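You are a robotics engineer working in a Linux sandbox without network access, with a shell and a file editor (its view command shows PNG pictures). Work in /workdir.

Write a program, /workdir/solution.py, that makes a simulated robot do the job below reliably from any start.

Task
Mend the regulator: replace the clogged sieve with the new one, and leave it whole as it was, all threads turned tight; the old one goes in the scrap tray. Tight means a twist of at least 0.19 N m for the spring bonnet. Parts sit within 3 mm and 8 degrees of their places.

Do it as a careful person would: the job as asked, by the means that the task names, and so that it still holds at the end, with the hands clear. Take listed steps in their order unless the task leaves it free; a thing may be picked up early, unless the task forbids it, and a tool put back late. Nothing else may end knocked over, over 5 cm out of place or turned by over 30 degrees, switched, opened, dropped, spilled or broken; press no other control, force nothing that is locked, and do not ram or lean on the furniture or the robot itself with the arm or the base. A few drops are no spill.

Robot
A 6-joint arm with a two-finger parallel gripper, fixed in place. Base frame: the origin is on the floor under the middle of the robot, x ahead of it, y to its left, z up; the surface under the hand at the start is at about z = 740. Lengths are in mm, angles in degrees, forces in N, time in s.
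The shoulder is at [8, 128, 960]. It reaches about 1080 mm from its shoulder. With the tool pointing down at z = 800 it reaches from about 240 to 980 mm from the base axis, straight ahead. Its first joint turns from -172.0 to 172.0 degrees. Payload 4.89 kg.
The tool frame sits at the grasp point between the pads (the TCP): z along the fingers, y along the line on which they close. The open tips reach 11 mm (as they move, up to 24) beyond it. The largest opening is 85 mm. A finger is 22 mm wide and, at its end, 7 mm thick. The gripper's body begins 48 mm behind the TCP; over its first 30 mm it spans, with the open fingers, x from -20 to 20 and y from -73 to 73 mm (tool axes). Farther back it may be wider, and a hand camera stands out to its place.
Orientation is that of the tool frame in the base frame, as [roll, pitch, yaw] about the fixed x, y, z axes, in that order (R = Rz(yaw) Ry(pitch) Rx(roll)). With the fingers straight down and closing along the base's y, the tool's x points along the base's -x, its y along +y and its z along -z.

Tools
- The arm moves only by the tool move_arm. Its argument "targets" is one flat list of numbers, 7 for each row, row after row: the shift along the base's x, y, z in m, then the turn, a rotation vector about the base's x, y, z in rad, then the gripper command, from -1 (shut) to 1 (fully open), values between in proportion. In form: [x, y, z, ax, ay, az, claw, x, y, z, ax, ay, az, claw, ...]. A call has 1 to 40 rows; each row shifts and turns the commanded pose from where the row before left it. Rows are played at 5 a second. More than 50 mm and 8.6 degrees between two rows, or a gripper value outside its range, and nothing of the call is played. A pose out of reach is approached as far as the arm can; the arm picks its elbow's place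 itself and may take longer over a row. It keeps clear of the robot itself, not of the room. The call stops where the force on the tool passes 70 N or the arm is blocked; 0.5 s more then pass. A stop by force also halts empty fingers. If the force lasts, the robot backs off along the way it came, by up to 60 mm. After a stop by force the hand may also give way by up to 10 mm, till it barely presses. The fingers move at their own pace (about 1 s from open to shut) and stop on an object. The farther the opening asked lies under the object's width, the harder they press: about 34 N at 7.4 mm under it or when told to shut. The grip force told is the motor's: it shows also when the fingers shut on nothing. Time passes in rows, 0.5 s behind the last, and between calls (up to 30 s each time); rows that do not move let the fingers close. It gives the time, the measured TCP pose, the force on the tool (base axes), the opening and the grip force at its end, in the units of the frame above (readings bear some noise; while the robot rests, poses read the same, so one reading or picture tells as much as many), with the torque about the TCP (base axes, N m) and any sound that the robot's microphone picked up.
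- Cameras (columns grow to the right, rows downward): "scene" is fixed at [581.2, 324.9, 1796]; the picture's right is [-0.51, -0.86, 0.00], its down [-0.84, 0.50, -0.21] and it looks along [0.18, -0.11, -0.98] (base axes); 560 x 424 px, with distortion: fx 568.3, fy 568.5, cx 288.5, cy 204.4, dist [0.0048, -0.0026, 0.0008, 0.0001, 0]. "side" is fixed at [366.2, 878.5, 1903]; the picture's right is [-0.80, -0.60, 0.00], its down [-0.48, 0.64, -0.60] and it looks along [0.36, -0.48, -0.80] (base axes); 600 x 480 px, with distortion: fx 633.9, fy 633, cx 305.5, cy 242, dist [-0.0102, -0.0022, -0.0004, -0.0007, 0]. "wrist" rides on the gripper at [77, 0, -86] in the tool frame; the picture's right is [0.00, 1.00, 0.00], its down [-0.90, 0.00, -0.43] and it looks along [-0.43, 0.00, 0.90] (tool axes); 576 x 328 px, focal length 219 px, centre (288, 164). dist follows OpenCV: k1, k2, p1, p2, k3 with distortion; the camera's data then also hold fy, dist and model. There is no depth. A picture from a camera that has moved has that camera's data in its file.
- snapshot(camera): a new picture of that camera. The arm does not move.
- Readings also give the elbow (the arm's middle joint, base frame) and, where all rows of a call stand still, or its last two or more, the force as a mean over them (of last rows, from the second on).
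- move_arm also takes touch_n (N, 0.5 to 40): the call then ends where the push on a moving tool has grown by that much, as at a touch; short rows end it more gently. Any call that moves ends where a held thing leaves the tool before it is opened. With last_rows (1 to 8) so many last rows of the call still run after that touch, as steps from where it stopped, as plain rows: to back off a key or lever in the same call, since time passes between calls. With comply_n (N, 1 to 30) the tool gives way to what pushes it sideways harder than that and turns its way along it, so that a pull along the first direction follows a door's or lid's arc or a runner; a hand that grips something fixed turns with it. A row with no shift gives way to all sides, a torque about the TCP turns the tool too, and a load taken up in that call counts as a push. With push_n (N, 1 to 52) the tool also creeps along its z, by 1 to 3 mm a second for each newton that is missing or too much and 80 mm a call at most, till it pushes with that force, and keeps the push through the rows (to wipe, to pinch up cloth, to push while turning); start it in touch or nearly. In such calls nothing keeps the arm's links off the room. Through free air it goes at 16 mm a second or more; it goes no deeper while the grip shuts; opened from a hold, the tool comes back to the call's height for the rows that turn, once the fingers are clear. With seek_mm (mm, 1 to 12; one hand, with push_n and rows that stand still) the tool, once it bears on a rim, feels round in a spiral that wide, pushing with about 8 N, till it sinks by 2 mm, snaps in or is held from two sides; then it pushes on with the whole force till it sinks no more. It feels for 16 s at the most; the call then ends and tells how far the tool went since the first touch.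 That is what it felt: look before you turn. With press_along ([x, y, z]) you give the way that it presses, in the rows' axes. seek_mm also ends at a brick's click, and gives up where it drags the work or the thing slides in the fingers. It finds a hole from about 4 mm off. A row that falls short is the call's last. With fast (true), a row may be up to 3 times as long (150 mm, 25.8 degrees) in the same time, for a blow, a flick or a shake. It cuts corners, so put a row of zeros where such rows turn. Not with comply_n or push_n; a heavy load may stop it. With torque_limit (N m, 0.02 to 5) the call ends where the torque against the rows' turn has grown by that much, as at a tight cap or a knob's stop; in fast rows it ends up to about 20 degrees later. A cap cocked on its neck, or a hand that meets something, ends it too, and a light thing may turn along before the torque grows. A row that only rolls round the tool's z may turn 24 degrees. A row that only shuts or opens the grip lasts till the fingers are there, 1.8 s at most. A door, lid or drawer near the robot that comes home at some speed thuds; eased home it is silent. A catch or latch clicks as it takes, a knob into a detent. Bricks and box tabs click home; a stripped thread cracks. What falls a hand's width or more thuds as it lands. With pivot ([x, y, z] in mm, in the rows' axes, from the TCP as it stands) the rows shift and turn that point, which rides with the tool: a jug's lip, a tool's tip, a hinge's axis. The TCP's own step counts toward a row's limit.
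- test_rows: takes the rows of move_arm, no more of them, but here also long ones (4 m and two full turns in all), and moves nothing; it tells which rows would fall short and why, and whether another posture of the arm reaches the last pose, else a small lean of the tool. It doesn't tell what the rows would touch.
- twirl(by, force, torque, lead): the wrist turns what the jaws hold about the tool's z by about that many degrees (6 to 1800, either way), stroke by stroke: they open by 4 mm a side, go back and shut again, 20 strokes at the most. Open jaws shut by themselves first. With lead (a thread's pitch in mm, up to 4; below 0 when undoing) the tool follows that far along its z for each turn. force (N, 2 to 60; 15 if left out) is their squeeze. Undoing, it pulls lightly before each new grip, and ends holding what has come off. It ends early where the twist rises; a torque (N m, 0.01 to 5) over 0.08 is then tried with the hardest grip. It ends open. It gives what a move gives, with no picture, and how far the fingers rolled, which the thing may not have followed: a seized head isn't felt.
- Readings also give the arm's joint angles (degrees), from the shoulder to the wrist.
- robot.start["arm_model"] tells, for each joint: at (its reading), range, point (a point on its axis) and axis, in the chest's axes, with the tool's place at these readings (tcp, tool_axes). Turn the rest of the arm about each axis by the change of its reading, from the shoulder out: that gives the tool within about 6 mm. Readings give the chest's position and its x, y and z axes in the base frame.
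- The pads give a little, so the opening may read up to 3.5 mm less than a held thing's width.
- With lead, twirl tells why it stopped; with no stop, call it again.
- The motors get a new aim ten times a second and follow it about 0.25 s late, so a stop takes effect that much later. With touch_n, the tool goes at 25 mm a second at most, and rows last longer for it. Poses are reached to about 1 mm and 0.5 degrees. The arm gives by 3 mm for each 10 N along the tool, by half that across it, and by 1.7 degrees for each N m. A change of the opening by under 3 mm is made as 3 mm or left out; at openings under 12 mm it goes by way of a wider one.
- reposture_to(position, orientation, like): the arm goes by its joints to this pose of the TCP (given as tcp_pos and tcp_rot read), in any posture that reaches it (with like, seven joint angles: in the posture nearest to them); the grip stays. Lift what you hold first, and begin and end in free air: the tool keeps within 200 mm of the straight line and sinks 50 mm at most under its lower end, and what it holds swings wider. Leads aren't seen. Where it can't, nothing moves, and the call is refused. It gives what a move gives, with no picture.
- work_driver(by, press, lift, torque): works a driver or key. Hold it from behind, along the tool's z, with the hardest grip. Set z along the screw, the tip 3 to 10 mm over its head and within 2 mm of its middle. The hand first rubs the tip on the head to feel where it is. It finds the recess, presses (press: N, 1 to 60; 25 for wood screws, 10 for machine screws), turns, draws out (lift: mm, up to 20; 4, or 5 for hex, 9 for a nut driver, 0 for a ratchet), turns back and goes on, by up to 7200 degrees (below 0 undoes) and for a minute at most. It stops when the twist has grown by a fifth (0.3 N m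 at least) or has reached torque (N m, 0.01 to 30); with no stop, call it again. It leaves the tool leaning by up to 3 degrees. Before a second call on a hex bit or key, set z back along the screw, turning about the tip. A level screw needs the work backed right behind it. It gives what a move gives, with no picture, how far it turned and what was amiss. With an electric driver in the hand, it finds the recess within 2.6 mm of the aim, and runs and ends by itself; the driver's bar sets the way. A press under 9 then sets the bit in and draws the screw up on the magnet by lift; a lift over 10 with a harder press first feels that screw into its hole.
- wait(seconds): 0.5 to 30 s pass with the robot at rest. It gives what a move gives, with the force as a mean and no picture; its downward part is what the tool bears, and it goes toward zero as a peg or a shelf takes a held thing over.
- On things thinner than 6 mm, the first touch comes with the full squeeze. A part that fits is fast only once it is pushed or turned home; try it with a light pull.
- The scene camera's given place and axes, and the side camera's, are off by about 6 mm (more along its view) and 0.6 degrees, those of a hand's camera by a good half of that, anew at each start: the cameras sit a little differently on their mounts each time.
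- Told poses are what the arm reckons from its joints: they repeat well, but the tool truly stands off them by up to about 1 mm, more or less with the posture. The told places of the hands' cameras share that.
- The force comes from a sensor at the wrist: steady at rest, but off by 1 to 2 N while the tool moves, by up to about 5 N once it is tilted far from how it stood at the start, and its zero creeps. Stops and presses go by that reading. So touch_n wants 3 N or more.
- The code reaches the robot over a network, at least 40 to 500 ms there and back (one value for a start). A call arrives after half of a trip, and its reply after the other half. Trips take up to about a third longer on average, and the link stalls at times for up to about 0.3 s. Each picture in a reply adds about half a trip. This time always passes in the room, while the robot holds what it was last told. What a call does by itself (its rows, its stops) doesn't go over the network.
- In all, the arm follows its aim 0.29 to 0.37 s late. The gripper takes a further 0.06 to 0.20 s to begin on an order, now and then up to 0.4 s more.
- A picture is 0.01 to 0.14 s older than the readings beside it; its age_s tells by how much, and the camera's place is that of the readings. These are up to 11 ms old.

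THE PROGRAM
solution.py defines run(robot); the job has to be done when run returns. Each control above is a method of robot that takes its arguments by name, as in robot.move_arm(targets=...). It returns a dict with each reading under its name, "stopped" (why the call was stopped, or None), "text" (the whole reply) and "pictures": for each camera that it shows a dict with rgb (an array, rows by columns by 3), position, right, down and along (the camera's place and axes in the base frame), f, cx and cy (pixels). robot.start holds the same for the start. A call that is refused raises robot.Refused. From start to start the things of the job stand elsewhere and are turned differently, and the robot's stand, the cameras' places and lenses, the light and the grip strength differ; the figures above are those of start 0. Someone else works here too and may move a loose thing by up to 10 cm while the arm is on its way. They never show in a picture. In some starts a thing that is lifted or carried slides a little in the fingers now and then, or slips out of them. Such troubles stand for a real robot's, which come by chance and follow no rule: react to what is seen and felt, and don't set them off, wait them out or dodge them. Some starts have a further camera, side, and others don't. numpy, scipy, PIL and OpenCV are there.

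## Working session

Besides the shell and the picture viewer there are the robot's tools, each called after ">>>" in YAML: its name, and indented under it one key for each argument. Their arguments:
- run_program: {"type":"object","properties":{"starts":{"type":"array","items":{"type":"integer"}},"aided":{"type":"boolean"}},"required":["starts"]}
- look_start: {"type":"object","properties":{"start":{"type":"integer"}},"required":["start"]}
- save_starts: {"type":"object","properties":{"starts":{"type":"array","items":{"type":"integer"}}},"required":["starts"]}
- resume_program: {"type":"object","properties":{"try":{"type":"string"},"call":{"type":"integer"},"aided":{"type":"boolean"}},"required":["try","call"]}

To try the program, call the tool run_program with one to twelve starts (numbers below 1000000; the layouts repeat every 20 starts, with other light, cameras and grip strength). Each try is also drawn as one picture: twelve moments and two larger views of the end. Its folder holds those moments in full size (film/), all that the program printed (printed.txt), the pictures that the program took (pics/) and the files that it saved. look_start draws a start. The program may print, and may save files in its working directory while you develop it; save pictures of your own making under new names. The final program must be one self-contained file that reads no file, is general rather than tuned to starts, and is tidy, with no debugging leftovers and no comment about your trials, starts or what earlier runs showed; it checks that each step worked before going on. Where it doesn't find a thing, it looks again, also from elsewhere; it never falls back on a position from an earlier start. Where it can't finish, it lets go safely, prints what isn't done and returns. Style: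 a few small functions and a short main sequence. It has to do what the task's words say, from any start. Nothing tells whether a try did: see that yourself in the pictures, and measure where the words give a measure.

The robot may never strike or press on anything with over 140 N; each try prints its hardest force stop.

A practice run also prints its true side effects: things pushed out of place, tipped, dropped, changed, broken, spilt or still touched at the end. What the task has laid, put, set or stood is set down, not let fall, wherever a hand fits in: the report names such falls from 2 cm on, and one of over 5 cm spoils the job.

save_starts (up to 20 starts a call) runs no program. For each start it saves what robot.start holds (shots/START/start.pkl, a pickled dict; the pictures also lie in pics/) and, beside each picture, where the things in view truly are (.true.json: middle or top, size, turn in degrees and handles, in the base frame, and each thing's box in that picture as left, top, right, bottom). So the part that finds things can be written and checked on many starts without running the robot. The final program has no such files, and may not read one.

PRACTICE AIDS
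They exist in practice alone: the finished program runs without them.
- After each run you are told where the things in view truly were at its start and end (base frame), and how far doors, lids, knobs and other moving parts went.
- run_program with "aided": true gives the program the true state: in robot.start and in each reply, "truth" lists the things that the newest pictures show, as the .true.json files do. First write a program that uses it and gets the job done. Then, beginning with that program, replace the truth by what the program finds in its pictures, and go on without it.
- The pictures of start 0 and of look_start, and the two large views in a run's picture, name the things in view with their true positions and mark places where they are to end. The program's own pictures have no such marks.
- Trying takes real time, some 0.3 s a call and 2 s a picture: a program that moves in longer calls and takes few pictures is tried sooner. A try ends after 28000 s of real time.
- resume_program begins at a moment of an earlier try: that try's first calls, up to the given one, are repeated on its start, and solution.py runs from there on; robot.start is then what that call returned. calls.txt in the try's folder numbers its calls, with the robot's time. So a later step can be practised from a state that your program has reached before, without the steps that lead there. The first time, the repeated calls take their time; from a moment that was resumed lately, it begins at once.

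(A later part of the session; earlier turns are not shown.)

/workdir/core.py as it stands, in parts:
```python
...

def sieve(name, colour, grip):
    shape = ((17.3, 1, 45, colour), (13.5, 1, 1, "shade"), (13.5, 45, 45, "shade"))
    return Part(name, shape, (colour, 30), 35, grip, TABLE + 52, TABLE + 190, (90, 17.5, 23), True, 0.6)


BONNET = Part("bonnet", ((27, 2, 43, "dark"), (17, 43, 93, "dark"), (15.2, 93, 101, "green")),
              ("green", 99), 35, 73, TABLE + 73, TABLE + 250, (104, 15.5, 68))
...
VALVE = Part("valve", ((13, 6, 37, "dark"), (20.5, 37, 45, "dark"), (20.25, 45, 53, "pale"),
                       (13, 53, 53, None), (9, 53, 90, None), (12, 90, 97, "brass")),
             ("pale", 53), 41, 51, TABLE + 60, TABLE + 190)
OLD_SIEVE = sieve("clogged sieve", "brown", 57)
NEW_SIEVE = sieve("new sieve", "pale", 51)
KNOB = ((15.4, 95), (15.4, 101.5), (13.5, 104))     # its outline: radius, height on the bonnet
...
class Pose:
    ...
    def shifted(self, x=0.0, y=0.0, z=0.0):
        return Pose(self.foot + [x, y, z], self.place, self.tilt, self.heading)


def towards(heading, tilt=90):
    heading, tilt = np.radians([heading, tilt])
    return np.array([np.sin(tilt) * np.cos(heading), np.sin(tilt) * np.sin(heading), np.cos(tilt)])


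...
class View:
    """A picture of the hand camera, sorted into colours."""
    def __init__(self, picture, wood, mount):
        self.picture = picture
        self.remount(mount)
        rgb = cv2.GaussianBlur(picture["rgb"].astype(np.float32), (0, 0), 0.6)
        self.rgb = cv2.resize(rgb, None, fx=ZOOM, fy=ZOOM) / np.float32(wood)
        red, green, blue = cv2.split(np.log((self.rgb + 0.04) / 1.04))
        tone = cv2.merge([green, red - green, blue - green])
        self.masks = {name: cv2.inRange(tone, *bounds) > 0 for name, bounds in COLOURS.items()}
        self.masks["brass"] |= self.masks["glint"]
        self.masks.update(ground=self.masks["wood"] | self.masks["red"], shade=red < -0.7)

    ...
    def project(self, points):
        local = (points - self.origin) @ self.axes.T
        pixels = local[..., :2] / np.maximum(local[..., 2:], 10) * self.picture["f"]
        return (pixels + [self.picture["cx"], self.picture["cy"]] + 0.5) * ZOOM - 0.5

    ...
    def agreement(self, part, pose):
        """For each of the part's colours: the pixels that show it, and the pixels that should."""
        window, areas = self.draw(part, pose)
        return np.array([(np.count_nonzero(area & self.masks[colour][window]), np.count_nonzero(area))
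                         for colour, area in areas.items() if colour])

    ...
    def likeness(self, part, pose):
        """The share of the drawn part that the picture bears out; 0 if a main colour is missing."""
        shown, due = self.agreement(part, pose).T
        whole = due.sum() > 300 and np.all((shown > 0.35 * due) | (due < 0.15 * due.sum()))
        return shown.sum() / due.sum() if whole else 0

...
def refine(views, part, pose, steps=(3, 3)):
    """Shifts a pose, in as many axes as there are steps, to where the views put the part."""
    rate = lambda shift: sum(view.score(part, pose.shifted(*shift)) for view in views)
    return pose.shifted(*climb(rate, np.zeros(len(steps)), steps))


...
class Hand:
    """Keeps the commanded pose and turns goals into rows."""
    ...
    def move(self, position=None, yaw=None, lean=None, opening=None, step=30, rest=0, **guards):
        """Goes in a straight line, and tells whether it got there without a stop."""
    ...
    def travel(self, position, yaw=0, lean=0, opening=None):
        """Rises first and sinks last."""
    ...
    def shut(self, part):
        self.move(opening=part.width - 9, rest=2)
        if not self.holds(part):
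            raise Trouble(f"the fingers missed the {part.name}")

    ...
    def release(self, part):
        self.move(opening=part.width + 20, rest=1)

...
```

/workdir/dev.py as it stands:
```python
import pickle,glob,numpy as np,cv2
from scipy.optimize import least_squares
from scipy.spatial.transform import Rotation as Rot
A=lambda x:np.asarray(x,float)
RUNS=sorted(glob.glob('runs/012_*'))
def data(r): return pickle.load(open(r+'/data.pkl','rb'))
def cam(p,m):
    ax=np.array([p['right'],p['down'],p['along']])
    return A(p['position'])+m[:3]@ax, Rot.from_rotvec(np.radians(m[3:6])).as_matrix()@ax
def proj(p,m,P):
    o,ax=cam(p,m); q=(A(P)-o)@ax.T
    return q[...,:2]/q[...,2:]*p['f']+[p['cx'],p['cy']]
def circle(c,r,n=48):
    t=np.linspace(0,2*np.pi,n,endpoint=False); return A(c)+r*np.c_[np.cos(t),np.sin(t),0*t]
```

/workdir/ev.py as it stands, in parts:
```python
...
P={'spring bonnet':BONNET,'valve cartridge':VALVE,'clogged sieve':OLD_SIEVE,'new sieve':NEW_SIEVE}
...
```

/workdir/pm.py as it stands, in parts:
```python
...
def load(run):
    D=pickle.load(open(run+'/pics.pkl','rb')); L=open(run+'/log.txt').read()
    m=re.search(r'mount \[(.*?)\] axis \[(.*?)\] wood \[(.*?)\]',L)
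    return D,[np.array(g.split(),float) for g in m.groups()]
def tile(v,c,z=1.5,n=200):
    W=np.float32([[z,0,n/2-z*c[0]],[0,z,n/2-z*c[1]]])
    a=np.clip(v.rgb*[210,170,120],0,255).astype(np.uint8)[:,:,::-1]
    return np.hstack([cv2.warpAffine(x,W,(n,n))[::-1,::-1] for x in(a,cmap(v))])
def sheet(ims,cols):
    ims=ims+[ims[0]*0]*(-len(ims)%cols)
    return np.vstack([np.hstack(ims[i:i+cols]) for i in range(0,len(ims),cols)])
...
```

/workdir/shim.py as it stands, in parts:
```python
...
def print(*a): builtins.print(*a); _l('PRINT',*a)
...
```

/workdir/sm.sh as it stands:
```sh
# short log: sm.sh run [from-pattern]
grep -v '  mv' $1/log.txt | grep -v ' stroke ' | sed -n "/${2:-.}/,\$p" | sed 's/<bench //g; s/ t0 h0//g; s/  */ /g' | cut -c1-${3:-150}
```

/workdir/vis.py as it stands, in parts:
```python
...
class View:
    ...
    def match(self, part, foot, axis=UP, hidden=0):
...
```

```bash
cd /workdir && for s in 45 52 58 43; do echo == $s; ./sm.sh runs/018_start$s DROPPED 165 | head -11; done; echo == 46; ./sm.sh runs/018_start46 "DROPPED new" 165| head -12;  grep -m1 -B6 'does not go down' runs/018_start46/log.txt | cut -c1-180
```

```text
== 45
DROPPED clogged sieve
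PRINT Trying again: practice drop
 327.9 #146 seated clogged sieve -> None 
 336.3 #151 confirm clogged sieve [727.8 236.5 740. ]> 1100.00 -> None 
 338.7 #153 confirm clogged sieve [727.8 236.5 740. ]> 1100.00 -> None 
 351.9 #159 confirm clogged sieve [711.9 244.5 757.5] t90 h319> 1100.00 -> None 
 360.7 #163 confirm clogged sieve [709.5 235.3 757.5] t90 h-4> 1100.00 -> None 
 368.4 #167 confirm clogged sieve [727. 232.5 740. ]> 1100.00 -> None 
 379.5 #171 confirm clogged sieve [710.4 236.2 757.5] t90 h344> 1100.00 -> None 
 393.9 #177 confirm clogged sieve [745.7 258.2 757.5] t90 h233> 1100.00 -> None 
 406.2 #181 confirm clogged sieve [734.2 261.4 757.5] t90 h256> 1100.00 -> None 
== 52
DROPPED clogged sieve
PRINT Trying again: practice drop
 279.7 #135 seated clogged sieve -> None 
 287.0 #140 confirm clogged sieve [659.4 445.9 757.5] t90 h271> 1100.00 -> [659.5 445.5 757.5] t90 h271> L 0.79 pic 34 ERR [-1.5 23.5 23.5] tilt 90
 291.2 #143 confirm clogged sieve [659.5 445.5 757.5] t90 h271> 960.00 -> [660.3 443.5 757.5] t90 h270> L 0.82 pic 35 ERR [-0.7 21.5 23.5] tilt 90
 291.2 #143 search clogged sieve [678.7 590.2 792. ] -> [660.3 443.5 757.5] t90 h270> L 0.82 pic 35 ERR [-0.7 21.5 23.5] tilt 90
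 296.9 #146 free_spot True -> [506. 296. 740.]> 
 311.7 #150 reach_for clogged sieve [660.3 443.5 757.5] t90 h270> 90.00 30 TROUBLE the clogged sieve is no longer where it was
PRINT Trying again: the clogged sieve is no longer where it was
 320.6 #154 confirm clogged sieve [660.3 443.5 757.5] t90 h270> 960.00 -> [660.5 443.9 757.5] t90 h269> L 0.81 pic 38 ERR [-0.5 21.9 23.5] tilt 90
 326.3 #157 free_spot True -> [506. 296. 740.]> 
== 58
DROPPED clogged sieve
PRINT Trying again: practice drop
 307.3 #135 seated clogged sieve -> None 
 338.5 #150 confirm clogged sieve [298.6 100.4 757.5] t90 h266> 1100.00 -> [273.3 71.9 757.5] t90 h12> L 0.75 pic 39 ERR [-24.7 -5.1 23.5] tilt 90
 343.1 #153 confirm clogged sieve [273.3 71.9 757.5] t90 h12> 960.00 -> [274.8 70. 757.5] t90 h18> L 0.76 pic 40 ERR [-23.2 -7. 23.5] tilt 90
 343.1 #153 search clogged sieve [679.9 189. 792. ] -> [274.8 70. 757.5] t90 h18> L 0.76 pic 40 ERR [-23.2 -7. 23.5] tilt 90
 349.0 #156 free_spot True -> [462. 132. 740.]> 
 366.8 #160 reach_for clogged sieve [274.8 70. 757.5] t90 h18> -162.19 30 TROUBLE the clogged sieve is no longer where it was
PRINT Trying again: the clogged sieve is no longer where it was
 378.8 #164 confirm clogged sieve [274.8 70. 757.5] t90 h18> 960.00 -> [271.6 70.7 757.5] t90 h16> L 0.79 pic 43 ERR [-23.4 -6.3 22.5] tilt 90
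 384.7 #167 free_spot True -> [462. 132. 740.]> 
== 43
DROPPED clogged sieve
PRINT Trying again: practice drop
 262.5 #135 seated clogged sieve -> None 
 269.6 #140 confirm clogged sieve [896.8 114.4 757.5] t90 h240> 1100.00 -> [914.5 82.1 757.5] t90 h162> L 0.72 pic 34 ERR [22.5 -7.9 19.5] tilt 90
 273.3 #143 confirm clogged sieve [914.5 82.1 757.5] t90 h162> 960.00 -> [871.2 96.3 757.5] t90 h342> L 0.76 pic 35 ERR [-20.8 6.3 19.5] tilt 90
 273.3 #143 search clogged sieve [680.2 288.7 792.9] -> [871.2 96.3 757.5] t90 h342> L 0.76 pic 35 ERR [-20.8 6.3 19.5] tilt 90
 279.4 #146 free_spot True -> [470. 204. 740.]> 
 294.1 #150 reach_for clogged sieve [871.2 96.3 757.5] t90 h342> -17.50 30 TROUBLE the clogged sieve is no longer where it was
PRINT Trying again: the clogged sieve is no longer where it was
 300.8 #154 confirm clogged sieve [871.2 96.3 757.5] t90 h342> 960.00 -> [914.8 82.8 757.5] t90 h165> L 0.75 pic 38 ERR [22.8 -7.2 19.5] tilt 90
 307.0 #157 free_spot True -> [470. 204. 740.]> 
== 46
DROPPED new sieve
PRINT Trying again: practice drop
 373.0 #190 confirm new sieve [482. 246.5 740. ]> 960.00 -> None 
 381.5 #195 seated new sieve -> None 
 389.9 #200 confirm new sieve [383.8 49.5 757.5] t90 h58> 1100.00 -> [383.1 50.7 757.5] t90 h59> L 1.00 pic 54 ERR [-12.9 -20.3 17.5] tilt 90
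 393.7 #203 confirm new sieve [383.1 50.7 757.5] t90 h59> 960.00 -> [384.6 50.4 757.5] t90 h61> L 1.00 pic 55 ERR [-11.4 -20.6 17.5] tilt 90
 393.7 #203 search new sieve [482. 246.5 740. ] -> [384.6 50.4 757.5] t90 h61> L 1.00 pic 55 ERR [-11.4 -20.6 17.5] tilt 90
 399.0 #206 free_spot True -> [486. 228. 740.]> 
 413.2 #210 reach_for new sieve [384.6 50.4 757.5] t90 h61> 61.25 30 -> None L 0.86 shift [0.9 2.3]
 430.4 #215 lower new sieve [483. 239. 724.5] 105.13 -60 bench TROUBLE the new sieve does not go down
 449.0 #219 lower new sieve [392.4 63.8 768.9] 61.25 30 bench -> None high 0.8 off [ 0.4 -0.2]
PRINT Trying again: the new sieve does not go down
 413.2 #210 reach_for new sieve <bench [384.6  50.4 757.5] t90 h61> 61.25 30 -> None L 0.86 shift [0.9 2.3]
      mv 415.4 ok [392.4, 63.8, 768.9] d [0. 0. 0.] y61 l30.0 w 35.3 g 17.2 F [0.1, 0.4, -0.2] T -0.01 j7 -100.3  
      mv 418.6 ok [391.9, 64.4, 929.1] d [0. 0. 0.] y61 l30.0 w 35.3 g 16.7 F [-0.6, -0.4, -1.3] T -0.06 j7 -100.3  
      mv 421.2 ok [483.3, 238.6, 929.7] d [0. 0. 0.] y105 l0.0 w 35.3 g 17.1 F [0.1, 0.0, -0.2] T 0.02 j7 -91.9  
      mv 423.9 ok [483.4, 238.3, 929.9] d [0. 0. 0.] y105 l-60.0 w 35.3 g 17.6 F [1.1, -0.6, 2.7] T -0.09 j7 -51.3  
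      mv 430.4 NO [483.6, 238.3, 803.6] d [0. 0. 0.] y105 l-59.9 w 35.3 g 17.9 F [1.1, -0.5, 2.2] T -0.1 j7 -51.5 {'touch_n': 6} stopped in row 29: the force on the tool changed by
 430.4 #215 lower new sieve [483.  239.  724.5] 105.13 -60 bench TROUBLE the new sieve does not go down
```

```bash
cd /workdir && ./sm.sh runs/018_start45 "seated bonnet" 140 | sed -n 4,16p; python3 pm.py v/a.png "clogged sieve" 0.9 runs/018_start52:35,37,40 runs/018_start58:40,42,45 runs/018_start43:35,37,40 runs/018_start45:39,40,42
```

```text
 155.9 #71 seated bonnet -> <regulator [729.1 390.7 818.2]> L 0.98 pic 17 ERR [-0.9 0.7 -0.8] tilt 0
 161.2 #74 free_spot False -> [590. 392. 740.]> 
 170.6 #78 reach_for bonnet <regulator [729.1 390.7 818.2]> 0 0 -> None L 0.99 shift [-0.4 0. ]
 191.6 #83 lower bonnet [590.6 392. 813.4] 0 0.00 bench -> None high -1.0 off [-0. 0.]
 198.9 #87 confirm bonnet [590. 392. 740.]> 960.00 -> None 
 206.7 #91 seated bonnet -> None 
 215.5 #96 confirm bonnet [635.2 310.7 779.5] t104 h310> 1100.00 -> [635.9 310. 779.5] t104 h310> L 0.78 pic 24 ERR [-32.1 40. 62.5] tilt 10
 219.8 #99 confirm bonnet [635.9 310. 779.5] t104 h310> 960.00 -> [635.1 311.4 779.5] t104 h310> L 0.93 pic 25 ERR [-32.9 41.4 62.5] tilt 10
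 219.8 #99 search bonnet [590. 392. 740.] -> [635.1 311.4 779.5] t104 h310> L 0.93 pic 25 ERR [-32.9 41.4 62.5] tilt 104
 229.0 #104 seated valve -> <regulator [729.6 391. 801.1]> L 0.86 pic 27 ERR [-0.4 1. 1.1] tilt 0
 234.6 #107 free_spot False -> [590. 400. 740.]> 
 245.5 #111 reach_for valve <regulator [729.6 391. 801.1]> 0 0 -> None L 0.94 shift [-1. -0.1]
 264.6 #116 lower valve [590.3 400. 791.6] 0 0.00 bench -> None high 1.1 off [ 0.5 -0.2]
```

View /workdir/v/a.png

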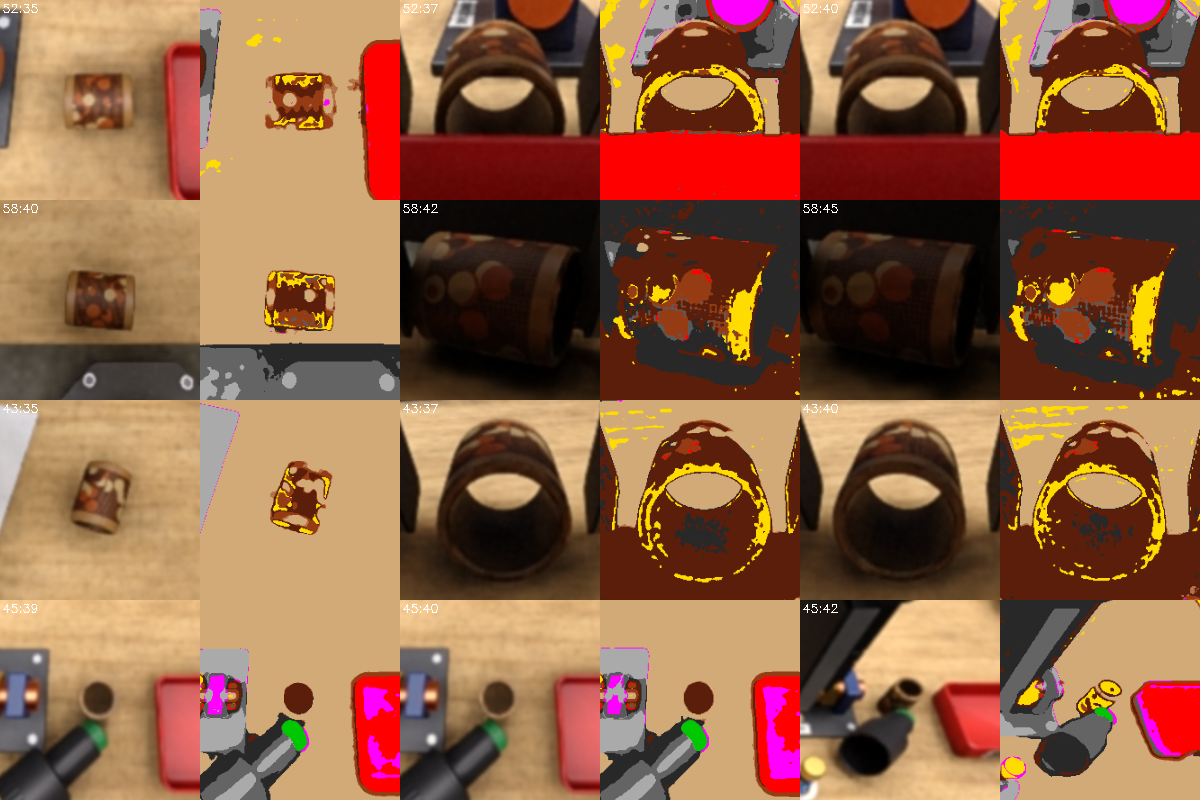

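```bash
cd /workdir && sed -n '/^ 170.6 #78/,/^ 206.7 #91/p' runs/018_start45/log.txt | cut -c1-175; python3 - <<'EOF'
import pickle,cv2,numpy as np
D=pickle.load(open('runs/018_start45/pics.pkl','rb'))
for i in (19,20,21,22): print(i,D[i]['t'],[(t['name'],t.get('centre'),t.get('tilt')) for t in D[i]['truth'] if 'bonnet' in t['name']])
cv2.imwrite('v/a.png',np.vstack([np.hstack([D[i]['pic']['rgb'][::-1,::-1,::-1] for i in r]) for r in((18,19),(20,21))]))
EOF
ls runs/018_start45/film | head -20
```

```text
 170.6 #78 reach_for bonnet <regulator [729.1 390.7 818.2] t0 h0> 0 0 -> None L 0.99 shift [-0.4  0. ]
      mv 173.5 ok [729.7, 390.3, 891.7] d [0. 0. 0.] y0 l0.0 w 35.1 g 32.7 F [-0.6, -2.1, 0.4] T -0.03 j7 20.4  
      mv 176.1 ok [729.1, 390.6, 989.8] d [0. 0. 0.] y0 l0.0 w 35.1 g 33.4 F [-0.5, 1.2, -1.4] T -0.01 j7 20.4  
      mv 178.6 ok [590.3, 391.3, 989.0] d [0. 0. 0.] y0 l0.0 w 35.1 g 33.5 F [-0.1, 1.1, -0.8] T 0.0 j7 24.8  
      mv 185.2 ok [590.2, 391.6, 859.9] d [0. 0. 0.] y0 l0.0 w 35.1 g 33.3 F [-0.3, 0.7, -0.7] T 0.0 j7 24.8 {'touch_n': 6} 
      mv 191.6 NO [590.6, 392.0, 812.5] d [0. 0. 0.] y-0 l-0.1 w 35.1 g 32.9 F [-0.3, 0.5, 0.4] T -0.01 j7 24.8 {'touch_n': 4} stopped in row 27: the force on the tool changed
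 191.6 #83 lower bonnet [590.6 392.  813.4] 0 0.00 bench -> None high -1.0 off [-0.  0.]
      mv 193.4 ok [590.6, 392.0, 812.3] d [0. 0. 0.] y-0 l-0.1 w 55.6 g 0.1 F [-0.5, 0.4, -1.0] T -0.01 j7 24.8  
      mv 196.7 ok [590.6, 391.7, 960.6] d [0. 0. 0.] y-0 l-0.1 w 55.6 g 0.1 F [-0.2, 0.8, -0.5] T -0.02 j7 24.8  
      mv 198.9 ok [640.0, 392.0, 960.0] d [0. 0. 0.] y0 l0.0 w 85.3 g 0.0 F [-0.9, 0.7, -0.5] T -0.01 j7 23.1  
 198.9 #87 confirm bonnet <bench [590. 392. 740.] t0 h0> 960.00 -> None 
      mv 202.8 ok [730.2, 391.6, 961.9] d [0. 0. 0.] y70 l0.0 w 85.3 g 0.1 F [-0.3, 0.8, -0.2] T 0.01 j7 -50.0  
      mv 206.7 ok [729.4, 390.0, 962.1] d [0. 0. 0.] y0 l0.0 w 85.3 g 0.1 F [-0.4, 0.9, -0.5] T -0.01 j7 20.3  
 206.7 #91 seated bonnet -> None 
19 170.6 [('spring bonnet', [730.0, 390.0, 871.0], 0)]
20 198.9 [('spring bonnet', [668.0, 270.0, 767.0], 104)]
21 202.8 [('spring bonnet', [668.0, 270.0, 767.0], 104)]
22 206.7 [('spring bonnet', [668.0, 270.0, 767.0], 104)]
00_0s.png
01_23s.png
02_52s.png
03_71s.png
04_96s.png
05_125s.png
06_161s.png
07_207s.png
08_265s.png
09_318s.png
10_400s.png
11_489s.png
```

View /workdir/v/a.png

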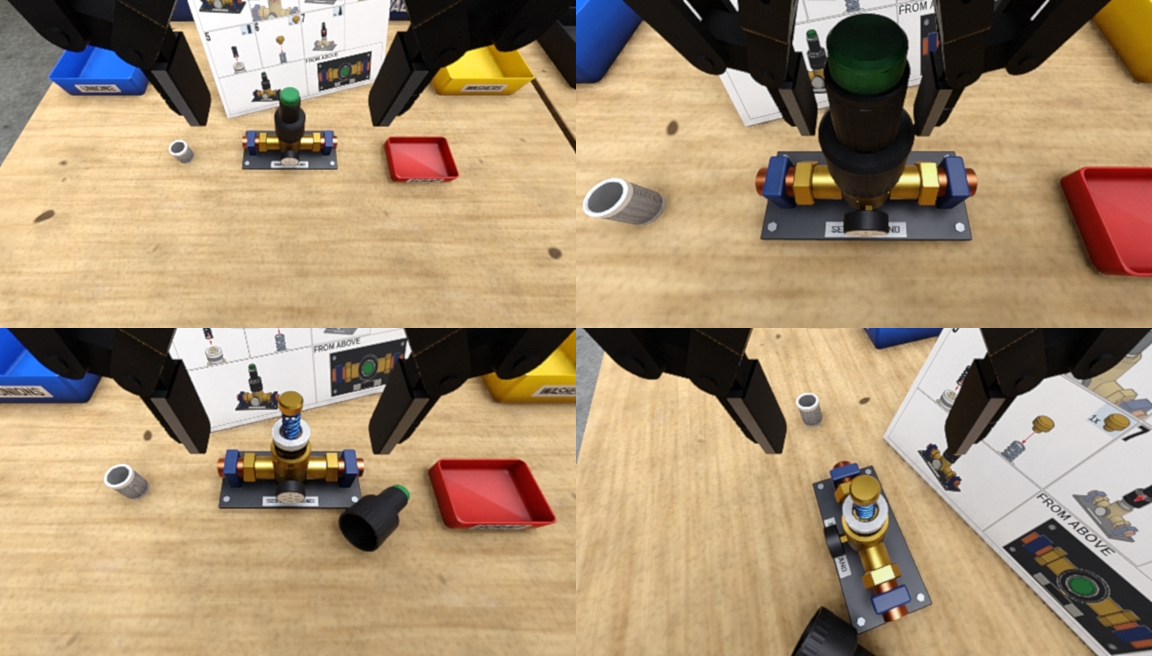

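```bash
cd /workdir && cat core.py > solution.py; cat >> solution.py <<'EOF'

def run(robot):
    h=Hand(robot)
    def see(tag):
        for c in ('scene','wrist'):
            s=robot.snapshot(camera=c)
        print(tag,s['time_s'],h.reading['tcp_pos'],h.reading['gripper_width'],h.reading['contact_force'],[(t['centre'],t['tilt']) for t in s['truth'] if 'bonnet' in t['name']])
    see('held'); h.release(BONNET); see('released')
    for z in (830,860,890,960):
        h.move(np.r_[h.position[:2],z],step=15); see(z)
    h.travel(np.r_[640,392,960],0,0,85); see('end')
EOF
sed -n 80,88p runs/018_start45/calls.txt
```

```text
80 176.1 s move_arm
81 178.6 s move_arm
82 185.2 s move_arm
83 191.6 s move_arm
84 193.4 s move_arm
85 196.7 s move_arm
86 198.9 s move_arm
87 199.3 s snapshot
88 202.8 s move_arm
```

>>> resume_program:
  try: "runs/018_start45"
  call: 83
  aided: true

```text
start 45: the program crashed; ended at 193 s after 2 calls; force stops 0; side effects: pr bonnet is still touched; picture: runs/019_start45/film.png
truly, at the start (base frame, mm): new sieve middle [712.0, 624.0, 762.0], turned 141.0 degrees; spring bonnet middle [730.0, 390.0, 865.0], turned -90.0 degrees; scrap top [700.0, 110.0, 744.0], turned -90.0 degrees
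truly, at the end (base frame, mm): new sieve middle [712.0, 624.0, 762.0], turned 141.0 degrees; valve cartridge middle [730.0, 390.0, 830.0], turned -90.0 degrees; slip ring middle [730.0, 390.0, 849.0], turned -90.0 degrees; spring plate middle [730.0, 390.0, 888.0], turned -89.0 degrees; spring bonnet middle [591.0, 392.0, 792.0], turned -95.0 degrees; scrap top [700.0, 110.0, 744.0], turned -90.0 degrees; scrap tray middle [700.0, 110.0, 755.0], turned -90.0 degrees; regulator leaflet middle [971.0, 370.0, 873.0], turned -73.0 degrees
Traceback (most recent call last):
  File "solution.py", line 627, in run
    see('held'); h.release(BONNET); see('released')
    ~~~^^^^^^^^
  File "solution.py", line 626, in see
    print(tag,s['time_s'],h.reading['tcp_pos'],h.reading['gripper_width'],h.reading['contact_force'],[(t['centre'],t['tilt']) for t in s['truth'] if 'bonnet' in t['name']])
              ~^^^^^^^^^^
KeyError: 'time_s'
```

```bash
cd /workdir && sed -i "s/print(tag,s\['time_s'\],/print(tag,h.reading['time_s'],/; s/for c in ('scene','wrist')/for c in ('wrist',)/" solution.py
```

```text
(no output)
```

>>> resume_program:
  try: "runs/018_start45"
  call: 83
  aided: true

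```text
start 45: the program ran to its end; ended at 207 s after 13 calls; force stops 0; side effects: none; picture: runs/020_start45/film.png
truly, at the start (base frame, mm): new sieve middle [712.0, 624.0, 762.0], turned 141.0 degrees; spring bonnet middle [730.0, 390.0, 865.0], turned -90.0 degrees; scrap top [700.0, 110.0, 744.0], turned -90.0 degrees
truly, at the end (base frame, mm): new sieve middle [712.0, 624.0, 762.0], turned 141.0 degrees; valve cartridge middle [730.0, 390.0, 830.0], turned -90.0 degrees; slip ring middle [730.0, 390.0, 849.0], turned -90.0 degrees; valve spring middle [730.0, 390.0, 868.0], turned -90.0 degrees; spring plate middle [730.0, 390.0, 888.0], turned -89.0 degrees; spring bonnet middle [613.0, 242.0, 767.0], turned 139.0 degrees; clogged sieve middle [730.0, 390.0, 814.0], turned -90.0 degrees; scrap top [700.0, 110.0, 744.0], turned -90.0 degrees; regulator leaflet middle [971.0, 370.0, 873.0], turned -73.0 degrees; scrap tray middle [700.0, 110.0, 755.0], turned -90.0 degrees
held 191.6 [590.8, 391.9, 812.4] 35.1 [-0.3, 0.5, 0.4] [([591.0, 392.0, 792.0], 0)]
released 194.0 [590.8, 391.9, 812.2] 55.6 [-0.3, 0.6, -0.7] [([591.0, 381.0, 795.0], 1)]
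830 196.2 [591.1, 391.8, 829.9] 55.6 [-0.1, 0.6, -1.2] [([591.0, 382.0, 813.0], 1)]
860 198.6 [590.4, 391.7, 860.6] 55.6 [-0.8, 0.5, -1.1] [([591.0, 381.0, 843.0], 1)]
890 200.9 [590.8, 392.0, 889.2] 55.6 [-0.7, 0.4, -1.4] [([591.0, 381.0, 872.0], 1)]
960 203.7 [590.8, 391.8, 960.7] 55.6 [-0.2, 0.4, -0.5] [([613.0, 243.0, 767.0], 104)]
end 206.5 [639.9, 392.2, 959.9] 85.3 [-1.1, 0.2, 0.2] [([613.0, 242.0, 767.0], 104)]
```

>>> resume_program:
  try: "runs/018_start45"
  call: 84
  aided: true

```text
start 45: the program ran to its end; ended at 209 s after 13 calls; force stops 0; side effects: none; picture: runs/021_start45/film.png
truly, at the start (base frame, mm): new sieve middle [712.0, 624.0, 762.0], turned 141.0 degrees; spring bonnet middle [730.0, 390.0, 865.0], turned -90.0 degrees; scrap top [700.0, 110.0, 744.0], turned -90.0 degrees
truly, at the end (base frame, mm): new sieve middle [712.0, 624.0, 762.0], turned 141.0 degrees; valve cartridge middle [730.0, 390.0, 830.0], turned -90.0 degrees; slip ring middle [730.0, 390.0, 849.0], turned -90.0 degrees; valve spring middle [730.0, 390.0, 868.0], turned -90.0 degrees; spring plate middle [730.0, 390.0, 888.0], turned -89.0 degrees; spring bonnet middle [641.0, 360.0, 766.0], turned 144.0 degrees; clogged sieve middle [730.0, 390.0, 814.0], turned -90.0 degrees; scrap top [705.0, 108.0, 744.0], turned -91.0 degrees; regulator leaflet middle [971.0, 370.0, 873.0], turned -73.0 degrees; scrap tray middle [705.0, 108.0, 755.0], turned -91.0 degrees
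held 193.4 [590.8, 391.9, 812.2] 55.6 [-0.5, 0.4, -1.0] [([591.0, 381.0, 795.0], 1)]
released 195.5 [590.8, 391.9, 812.2] 55.6 [-0.3, 0.2, -0.3] [([591.0, 381.0, 795.0], 1)]
830 197.7 [591.0, 391.7, 829.9] 55.6 [-0.6, 0.7, -1.5] [([591.0, 382.0, 813.0], 1)]
860 200.1 [590.9, 391.8, 860.2] 55.6 [-0.2, 0.4, -1.5] [([591.0, 381.0, 843.0], 1)]
890 202.3 [590.6, 391.8, 889.8] 55.6 [-0.3, 1.3, -1.4] [([591.0, 381.0, 873.0], 1)]
960 205.2 [590.5, 391.8, 959.9] 55.6 [-0.7, 0.2, -0.7] [([574.0, 151.0, 767.0], 103)]
end 208.0 [640.0, 392.1, 960.0] 85.3 [-0.5, 0.7, -0.3] [([641.0, 360.0, 766.0], 103)]
```

```bash
cd /workdir && ls runs/020_start45/pics | head -20; python3 - <<'EOF'
import cv2,glob,numpy as np
F=sorted(glob.glob('runs/020_start45/pics/*wrist*.png')); print(F)
I=[cv2.imread(f)[::-1,::-1] for f in F[-7:-3]]
I=[cv2.resize((255*(i[0:230,150:430]/255.)**.55).astype(np.uint8),None,fx=2,fy=2,interpolation=cv2.INTER_CUBIC) for i in I]
cv2.imwrite('v/a.png',np.vstack([np.hstack(I[:2]),np.hstack(I[2:])]))
EOF
```

```text
111_wrist.json
111_wrist.png
113_wrist.json
113_wrist.png
116_wrist.json
116_wrist.png
118_wrist.json
118_wrist.png
120_wrist.json
120_wrist.png
122_wrist.json
122_wrist.png
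124_wrist.json
124_wrist.png
['runs/020_start45/pics/111_wrist.png', 'runs/020_start45/pics/113_wrist.png', 'runs/020_start45/pics/116_wrist.png', 'runs/020_start45/pics/118_wrist.png', 'runs/020_start45/pics/120_wrist.png', 'runs/020_start45/pics/122_wrist.png', 'runs/020_start45/pics/124_wrist.png']
```

View /workdir/v/a.png

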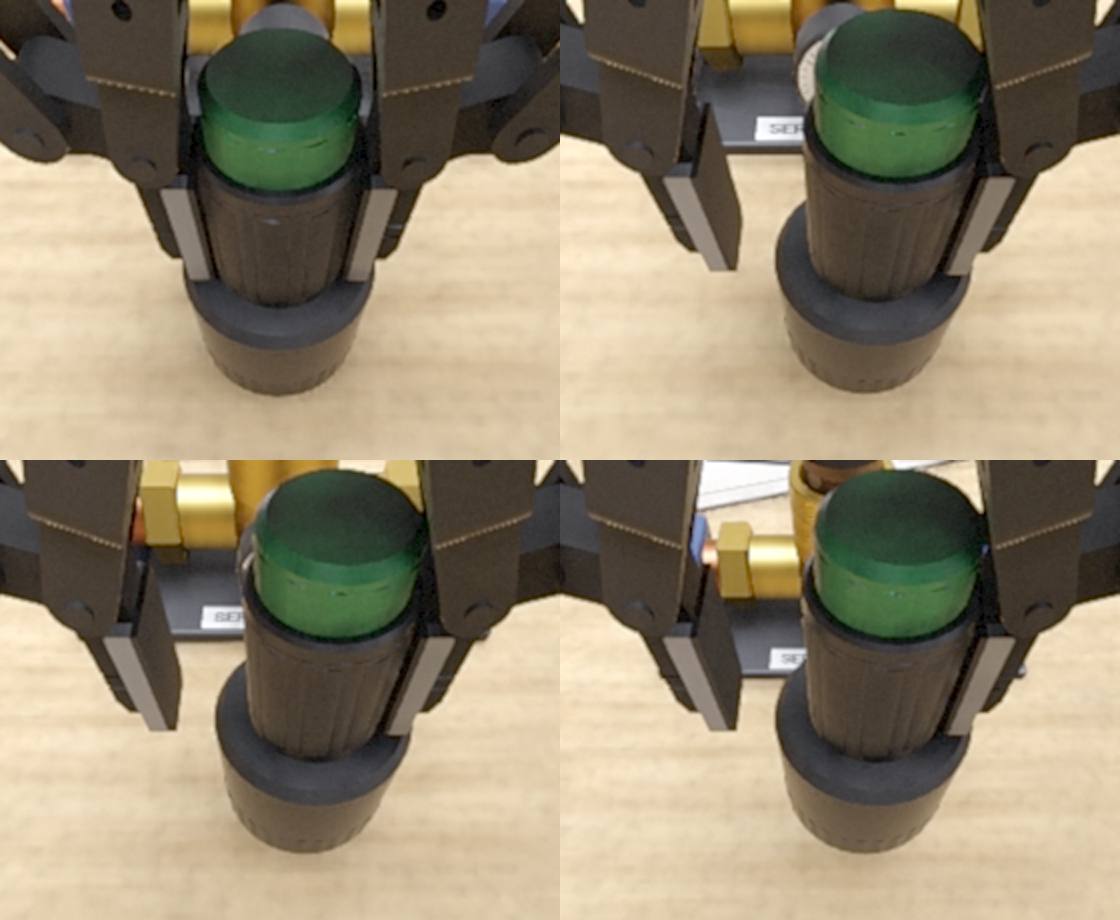

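```bash
cd /workdir && cat > exp_head.py <<'EOF'

def run(robot):
    h=Hand(robot); h.opening=h.reading['gripper_width']
    def see(tag):
        s=robot.snapshot(camera='wrist')
        print(tag,h.reading['time_s'],h.reading['tcp_pos'],h.reading['gripper_width'],h.reading['contact_force'],[(t['centre'],t['tilt'],t['yaw']) for t in s['truth'] if 'bonnet' in t['name']])
EOF
cat core.py exp_head.py > solution.py; cat >> solution.py <<'EOF'
    see('stuck')
    for k in range(3):
        h.shut(BONNET); see('shut'); h.release(BONNET); see('open')
    h.shut(BONNET); h.move(yaw=h.yaw+15); see('turned'); h.release(BONNET); see('open')
    h.move(h.position+[0,0,20],step=5); see('up')
EOF
```

```text
(no output)
```

>>> resume_program:
  try: "runs/018_start45"
  call: 84
  aided: true

```text
start 45: the program ran to its end; ended at 221 s after 20 calls; force stops 0; side effects: none; picture: runs/022_start45/film.png
truly, at the start (base frame, mm): new sieve middle [712.0, 624.0, 762.0], turned 141.0 degrees; spring bonnet middle [730.0, 390.0, 865.0], turned -90.0 degrees; scrap top [700.0, 110.0, 744.0], turned -90.0 degrees
truly, at the end (base frame, mm): new sieve middle [712.0, 624.0, 762.0], turned 141.0 degrees; valve cartridge middle [730.0, 390.0, 830.0], turned -90.0 degrees; slip ring middle [730.0, 390.0, 849.0], turned -90.0 degrees; valve spring middle [730.0, 390.0, 868.0], turned -90.0 degrees; spring plate middle [730.0, 390.0, 888.0], turned -89.0 degrees; spring bonnet middle [591.0, 392.0, 792.0], turned -79.0 degrees; clogged sieve middle [730.0, 390.0, 814.0], turned -90.0 degrees; scrap top [700.0, 110.0, 744.0], turned -90.0 degrees; scrap tray middle [700.0, 110.0, 755.0], turned -90.0 degrees; regulator leaflet middle [971.0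, 370.0, 873.0], turned -73.0 degrees
stuck 193.4 [590.8, 391.9, 812.2] 55.6 [-0.5, 0.4, -1.0] [([591.0, 381.0, 795.0], 1, -94.0)]
shut 196.3 [590.9, 391.9, 812.0] 35.1 [-0.4, 0.5, 0.0] [([591.0, 392.0, 792.0], 0, -94.0)]
open 198.7 [590.9, 391.8, 812.0] 55.6 [-0.2, 0.5, -0.1] [([591.0, 392.0, 792.0], 0, -94.0)]
shut 202.2 [590.8, 391.8, 812.1] 35.1 [-0.3, 0.4, 0.3] [([591.0, 392.0, 792.0], 0, -94.0)]
open 204.6 [590.8, 391.8, 812.1] 55.6 [-0.3, 0.3, 0.0] [([591.0, 392.0, 792.0], 0, -94.0)]
shut 207.4 [590.8, 391.8, 812.1] 35.1 [-0.6, 0.6, -0.3] [([591.0, 392.0, 792.0], 0, -94.0)]
open 210.1 [590.8, 391.8, 812.1] 55.6 [-0.2, 0.2, -0.2] [([591.0, 392.0, 792.0], 0, -94.0)]
turned 215.3 [590.8, 391.7, 812.2] 35.1 [-0.6, 0.4, 0.3] [([591.0, 392.0, 792.0], 0, -79.0)]
open 217.7 [590.7, 391.7, 812.2] 55.2 [-0.4, 0.4, 0.5] [([591.0, 392.0, 792.0], 0, -79.0)]
up 220.3 [590.8, 391.8, 832.5] 55.6 [-1.1, 0.7, -0.5] [([591.0, 392.0, 792.0], 0, -79.0)]
```

```bash
cd /workdir && cat > t13.py <<'EOF'
# close-range check: likeness at the true pose, at the best pose nearby, and at poses put off on purpose
from ev import *
S=defaultdict(list)
def one(r):
    D,(m,axis,wood)=load(r); out=[]
    for l in open(r+'/log.txt'):
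        g=re.match(r' *([\d.]+) #\d+ reach_for (.*?) <(\w+) \[(.*?)\] t(\d+) h(-?\d+)> (\S+) (\S+) (->|TROUBLE)',l)
        if not g: continue
        part=[p for p in P.values() if p.name==g[2]][0]; pose=Pose(np.array(g[4].split(),float),g[3],float(g[5]),float(g[6]))
        d=[d for d in D if abs(d['t']-float(g[1]))<.06]
        if not d: continue
        v=View(d[0]['pic'],wood,m); yaw=float(g[7]); best=v.likeness(part,refine([v],part,pose,(2,2))); L=lambda s:v.likeness(part,pose.shifted(*s))
        out.append(((part.name,pose.place,bool(pose.tilt),float(g[8])>0,g[9]),[best,best-L([0,0,0]),best-max(L(4*towards(yaw)),L(-4*towards(yaw))),best-max(L(10*towards(yaw+90)),L(-10*towards(yaw+90)))]))
    return out
with Pool() as p:
    for k,x in sum(p.map(one,sorted(glob.glob('runs/01[458]*'))),[]): S[k].append(x)
for k,x in sorted(S.items()):
    x=np.array(x); print(k,len(x),'best min %.2f | loss here max %.2f | loss 4mm x min/med %.2f %.2f | 10mm y min %.2f'%(x[:,0].min(),x[:,1].max(),x[:,2].min(),np.median(x[:,2]),x[:,3].min()))
EOF
python3 - <<'EOF'
s=open('core.py').read()
def rep(a,b):
    global s
    assert a in s,a
    s=s.replace(a,b)
rep('''def sieve(name, colour, grip):
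    shape = ((17.3, 1, 45, colour), (13.5, 1, 1, "shade"), (13.5, 45, 45, "shade"))
''','''def sieve(name, colour, rim, grip):
    shape = ((17.3, 1, 45, colour), (17.3, 45, 45, rim), (13.5, 1, 1, "shade"), (13.5, 45, 45, "shade"))
''')
rep('sieve("clogged sieve", "brown", 57)','sieve("clogged sieve", "brown", "tan", 57)')
rep('sieve("new sieve", "pale", 51)','sieve("new sieve", "pale", "pale", 51)')
rep('''self.masks.update(ground=self.masks["wood"] | self.masks["red"], shade=red < -0.7)''','''self.masks.update(ground=self.masks["wood"] | self.masks["red"], shade=red < -0.7,
                          tan=self.masks["wood"] | self.masks["brown"])''')
open('core.py','w').write(s)
EOF
python3 t13.py
```

```text
('bonnet', 'bench', False, False, '->') 13 best min 0.98 | loss here max 0.01 | loss 4mm x min/med 0.05 0.06 | 10mm y min 0.21
('bonnet', 'bench', False, False, 'TROUBLE') 1 best min 0.00 | loss here max 0.00 | loss 4mm x min/med 0.00 0.00 | 10mm y min 0.00
('bonnet', 'bench', True, True, '->') 6 best min 0.94 | loss here max 0.00 | loss 4mm x min/med -0.02 -0.01 | 10mm y min 0.14
('bonnet', 'regulator', False, False, '->') 51 best min 0.87 | loss here max 0.02 | loss 4mm x min/med 0.03 0.05 | 10mm y min 0.16
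('clogged sieve', 'bench', False, False, '->') 2 best min 0.75 | loss here max 0.11 | loss 4mm x min/med 0.04 0.05 | 10mm y min 0.09
('clogged sieve', 'bench', True, True, 'TROUBLE') 18 best min 0.72 | loss here max 0.13 | loss 4mm x min/med -0.01 0.03 | 10mm y min 0.00
('clogged sieve', 'regulator', False, False, '->') 17 best min 0.92 | loss here max 0.02 | loss 4mm x min/med 0.02 0.06 | 10mm y min 0.18
('new sieve', 'bench', False, False, '->') 14 best min 0.97 | loss here max 0.02 | loss 4mm x min/med 0.07 0.11 | 10mm y min 0.30
('new sieve', 'bench', False, True, '->') 6 best min 0.57 | loss here max 0.02 | loss 4mm x min/med 0.01 0.03 | 10mm y min 0.18
('new sieve', 'bench', True, True, '->') 7 best min 0.81 | loss here max 0.04 | loss 4mm x min/med -0.00 0.00 | 10mm y min 0.23
('valve', 'bench', False, False, '->') 12 best min 0.68 | loss here max 0.03 | loss 4mm x min/med 0.09 0.11 | 10mm y min 0.40
('valve', 'regulator', False, False, '->') 20 best min 0.67 | loss here max 0.03 | loss 4mm x min/med 0.08 0.11 | 10mm y min 0.31
```

```bash
cd /workdir && cat > t14.py <<'EOF'
from ev import *
from pm import tile,sheet
def one(r):
    D,(m,axis,wood)=load(r); out=[]
    for l in open(r+'/log.txt'):
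        g=re.match(r' *([\d.]+) #\d+ reach_for (.*?) <(\w+) \[(.*?)\] t(\d+) h(-?\d+)> (\S+) (\S+) (->)',l)
        if not g: continue
        part=[p for p in P.values() if p.name==g[2]][0]; pose=Pose(np.array(g[4].split(),float),g[3],float(g[5]),float(g[6]))
        d=[d for d in D if abs(d['t']-float(g[1]))<.06]
        if not d: continue
        v=View(d[0]['pic'],wood,m); L=v.likeness(part,pose)
        if L<.8:
            t=np.ascontiguousarray(tile(v,v.project(pose.foot+pose.axis*(55 if part is VALVE else 25)),.6)); a=v.agreement(part,pose)
            cv2.putText(t,f'{r[-2:]} {L:.2f} {(a[:,0]/np.maximum(a[:,1],1)).round(2)} {(a[:,1]/a[:,1].sum()).round(2)}',(2,12),0,.4,(255,255,255)); out.append((L,t))
    return out
with Pool() as p: R=sorted(sum(p.map(one,sorted(glob.glob('runs/01[458]*'))),[]),key=lambda x:x[0])
cv2.imwrite('v/a.png',sheet([t for _,t in R[:12]],3))
EOF
python3 t14.py
```

```text
(no output)
```

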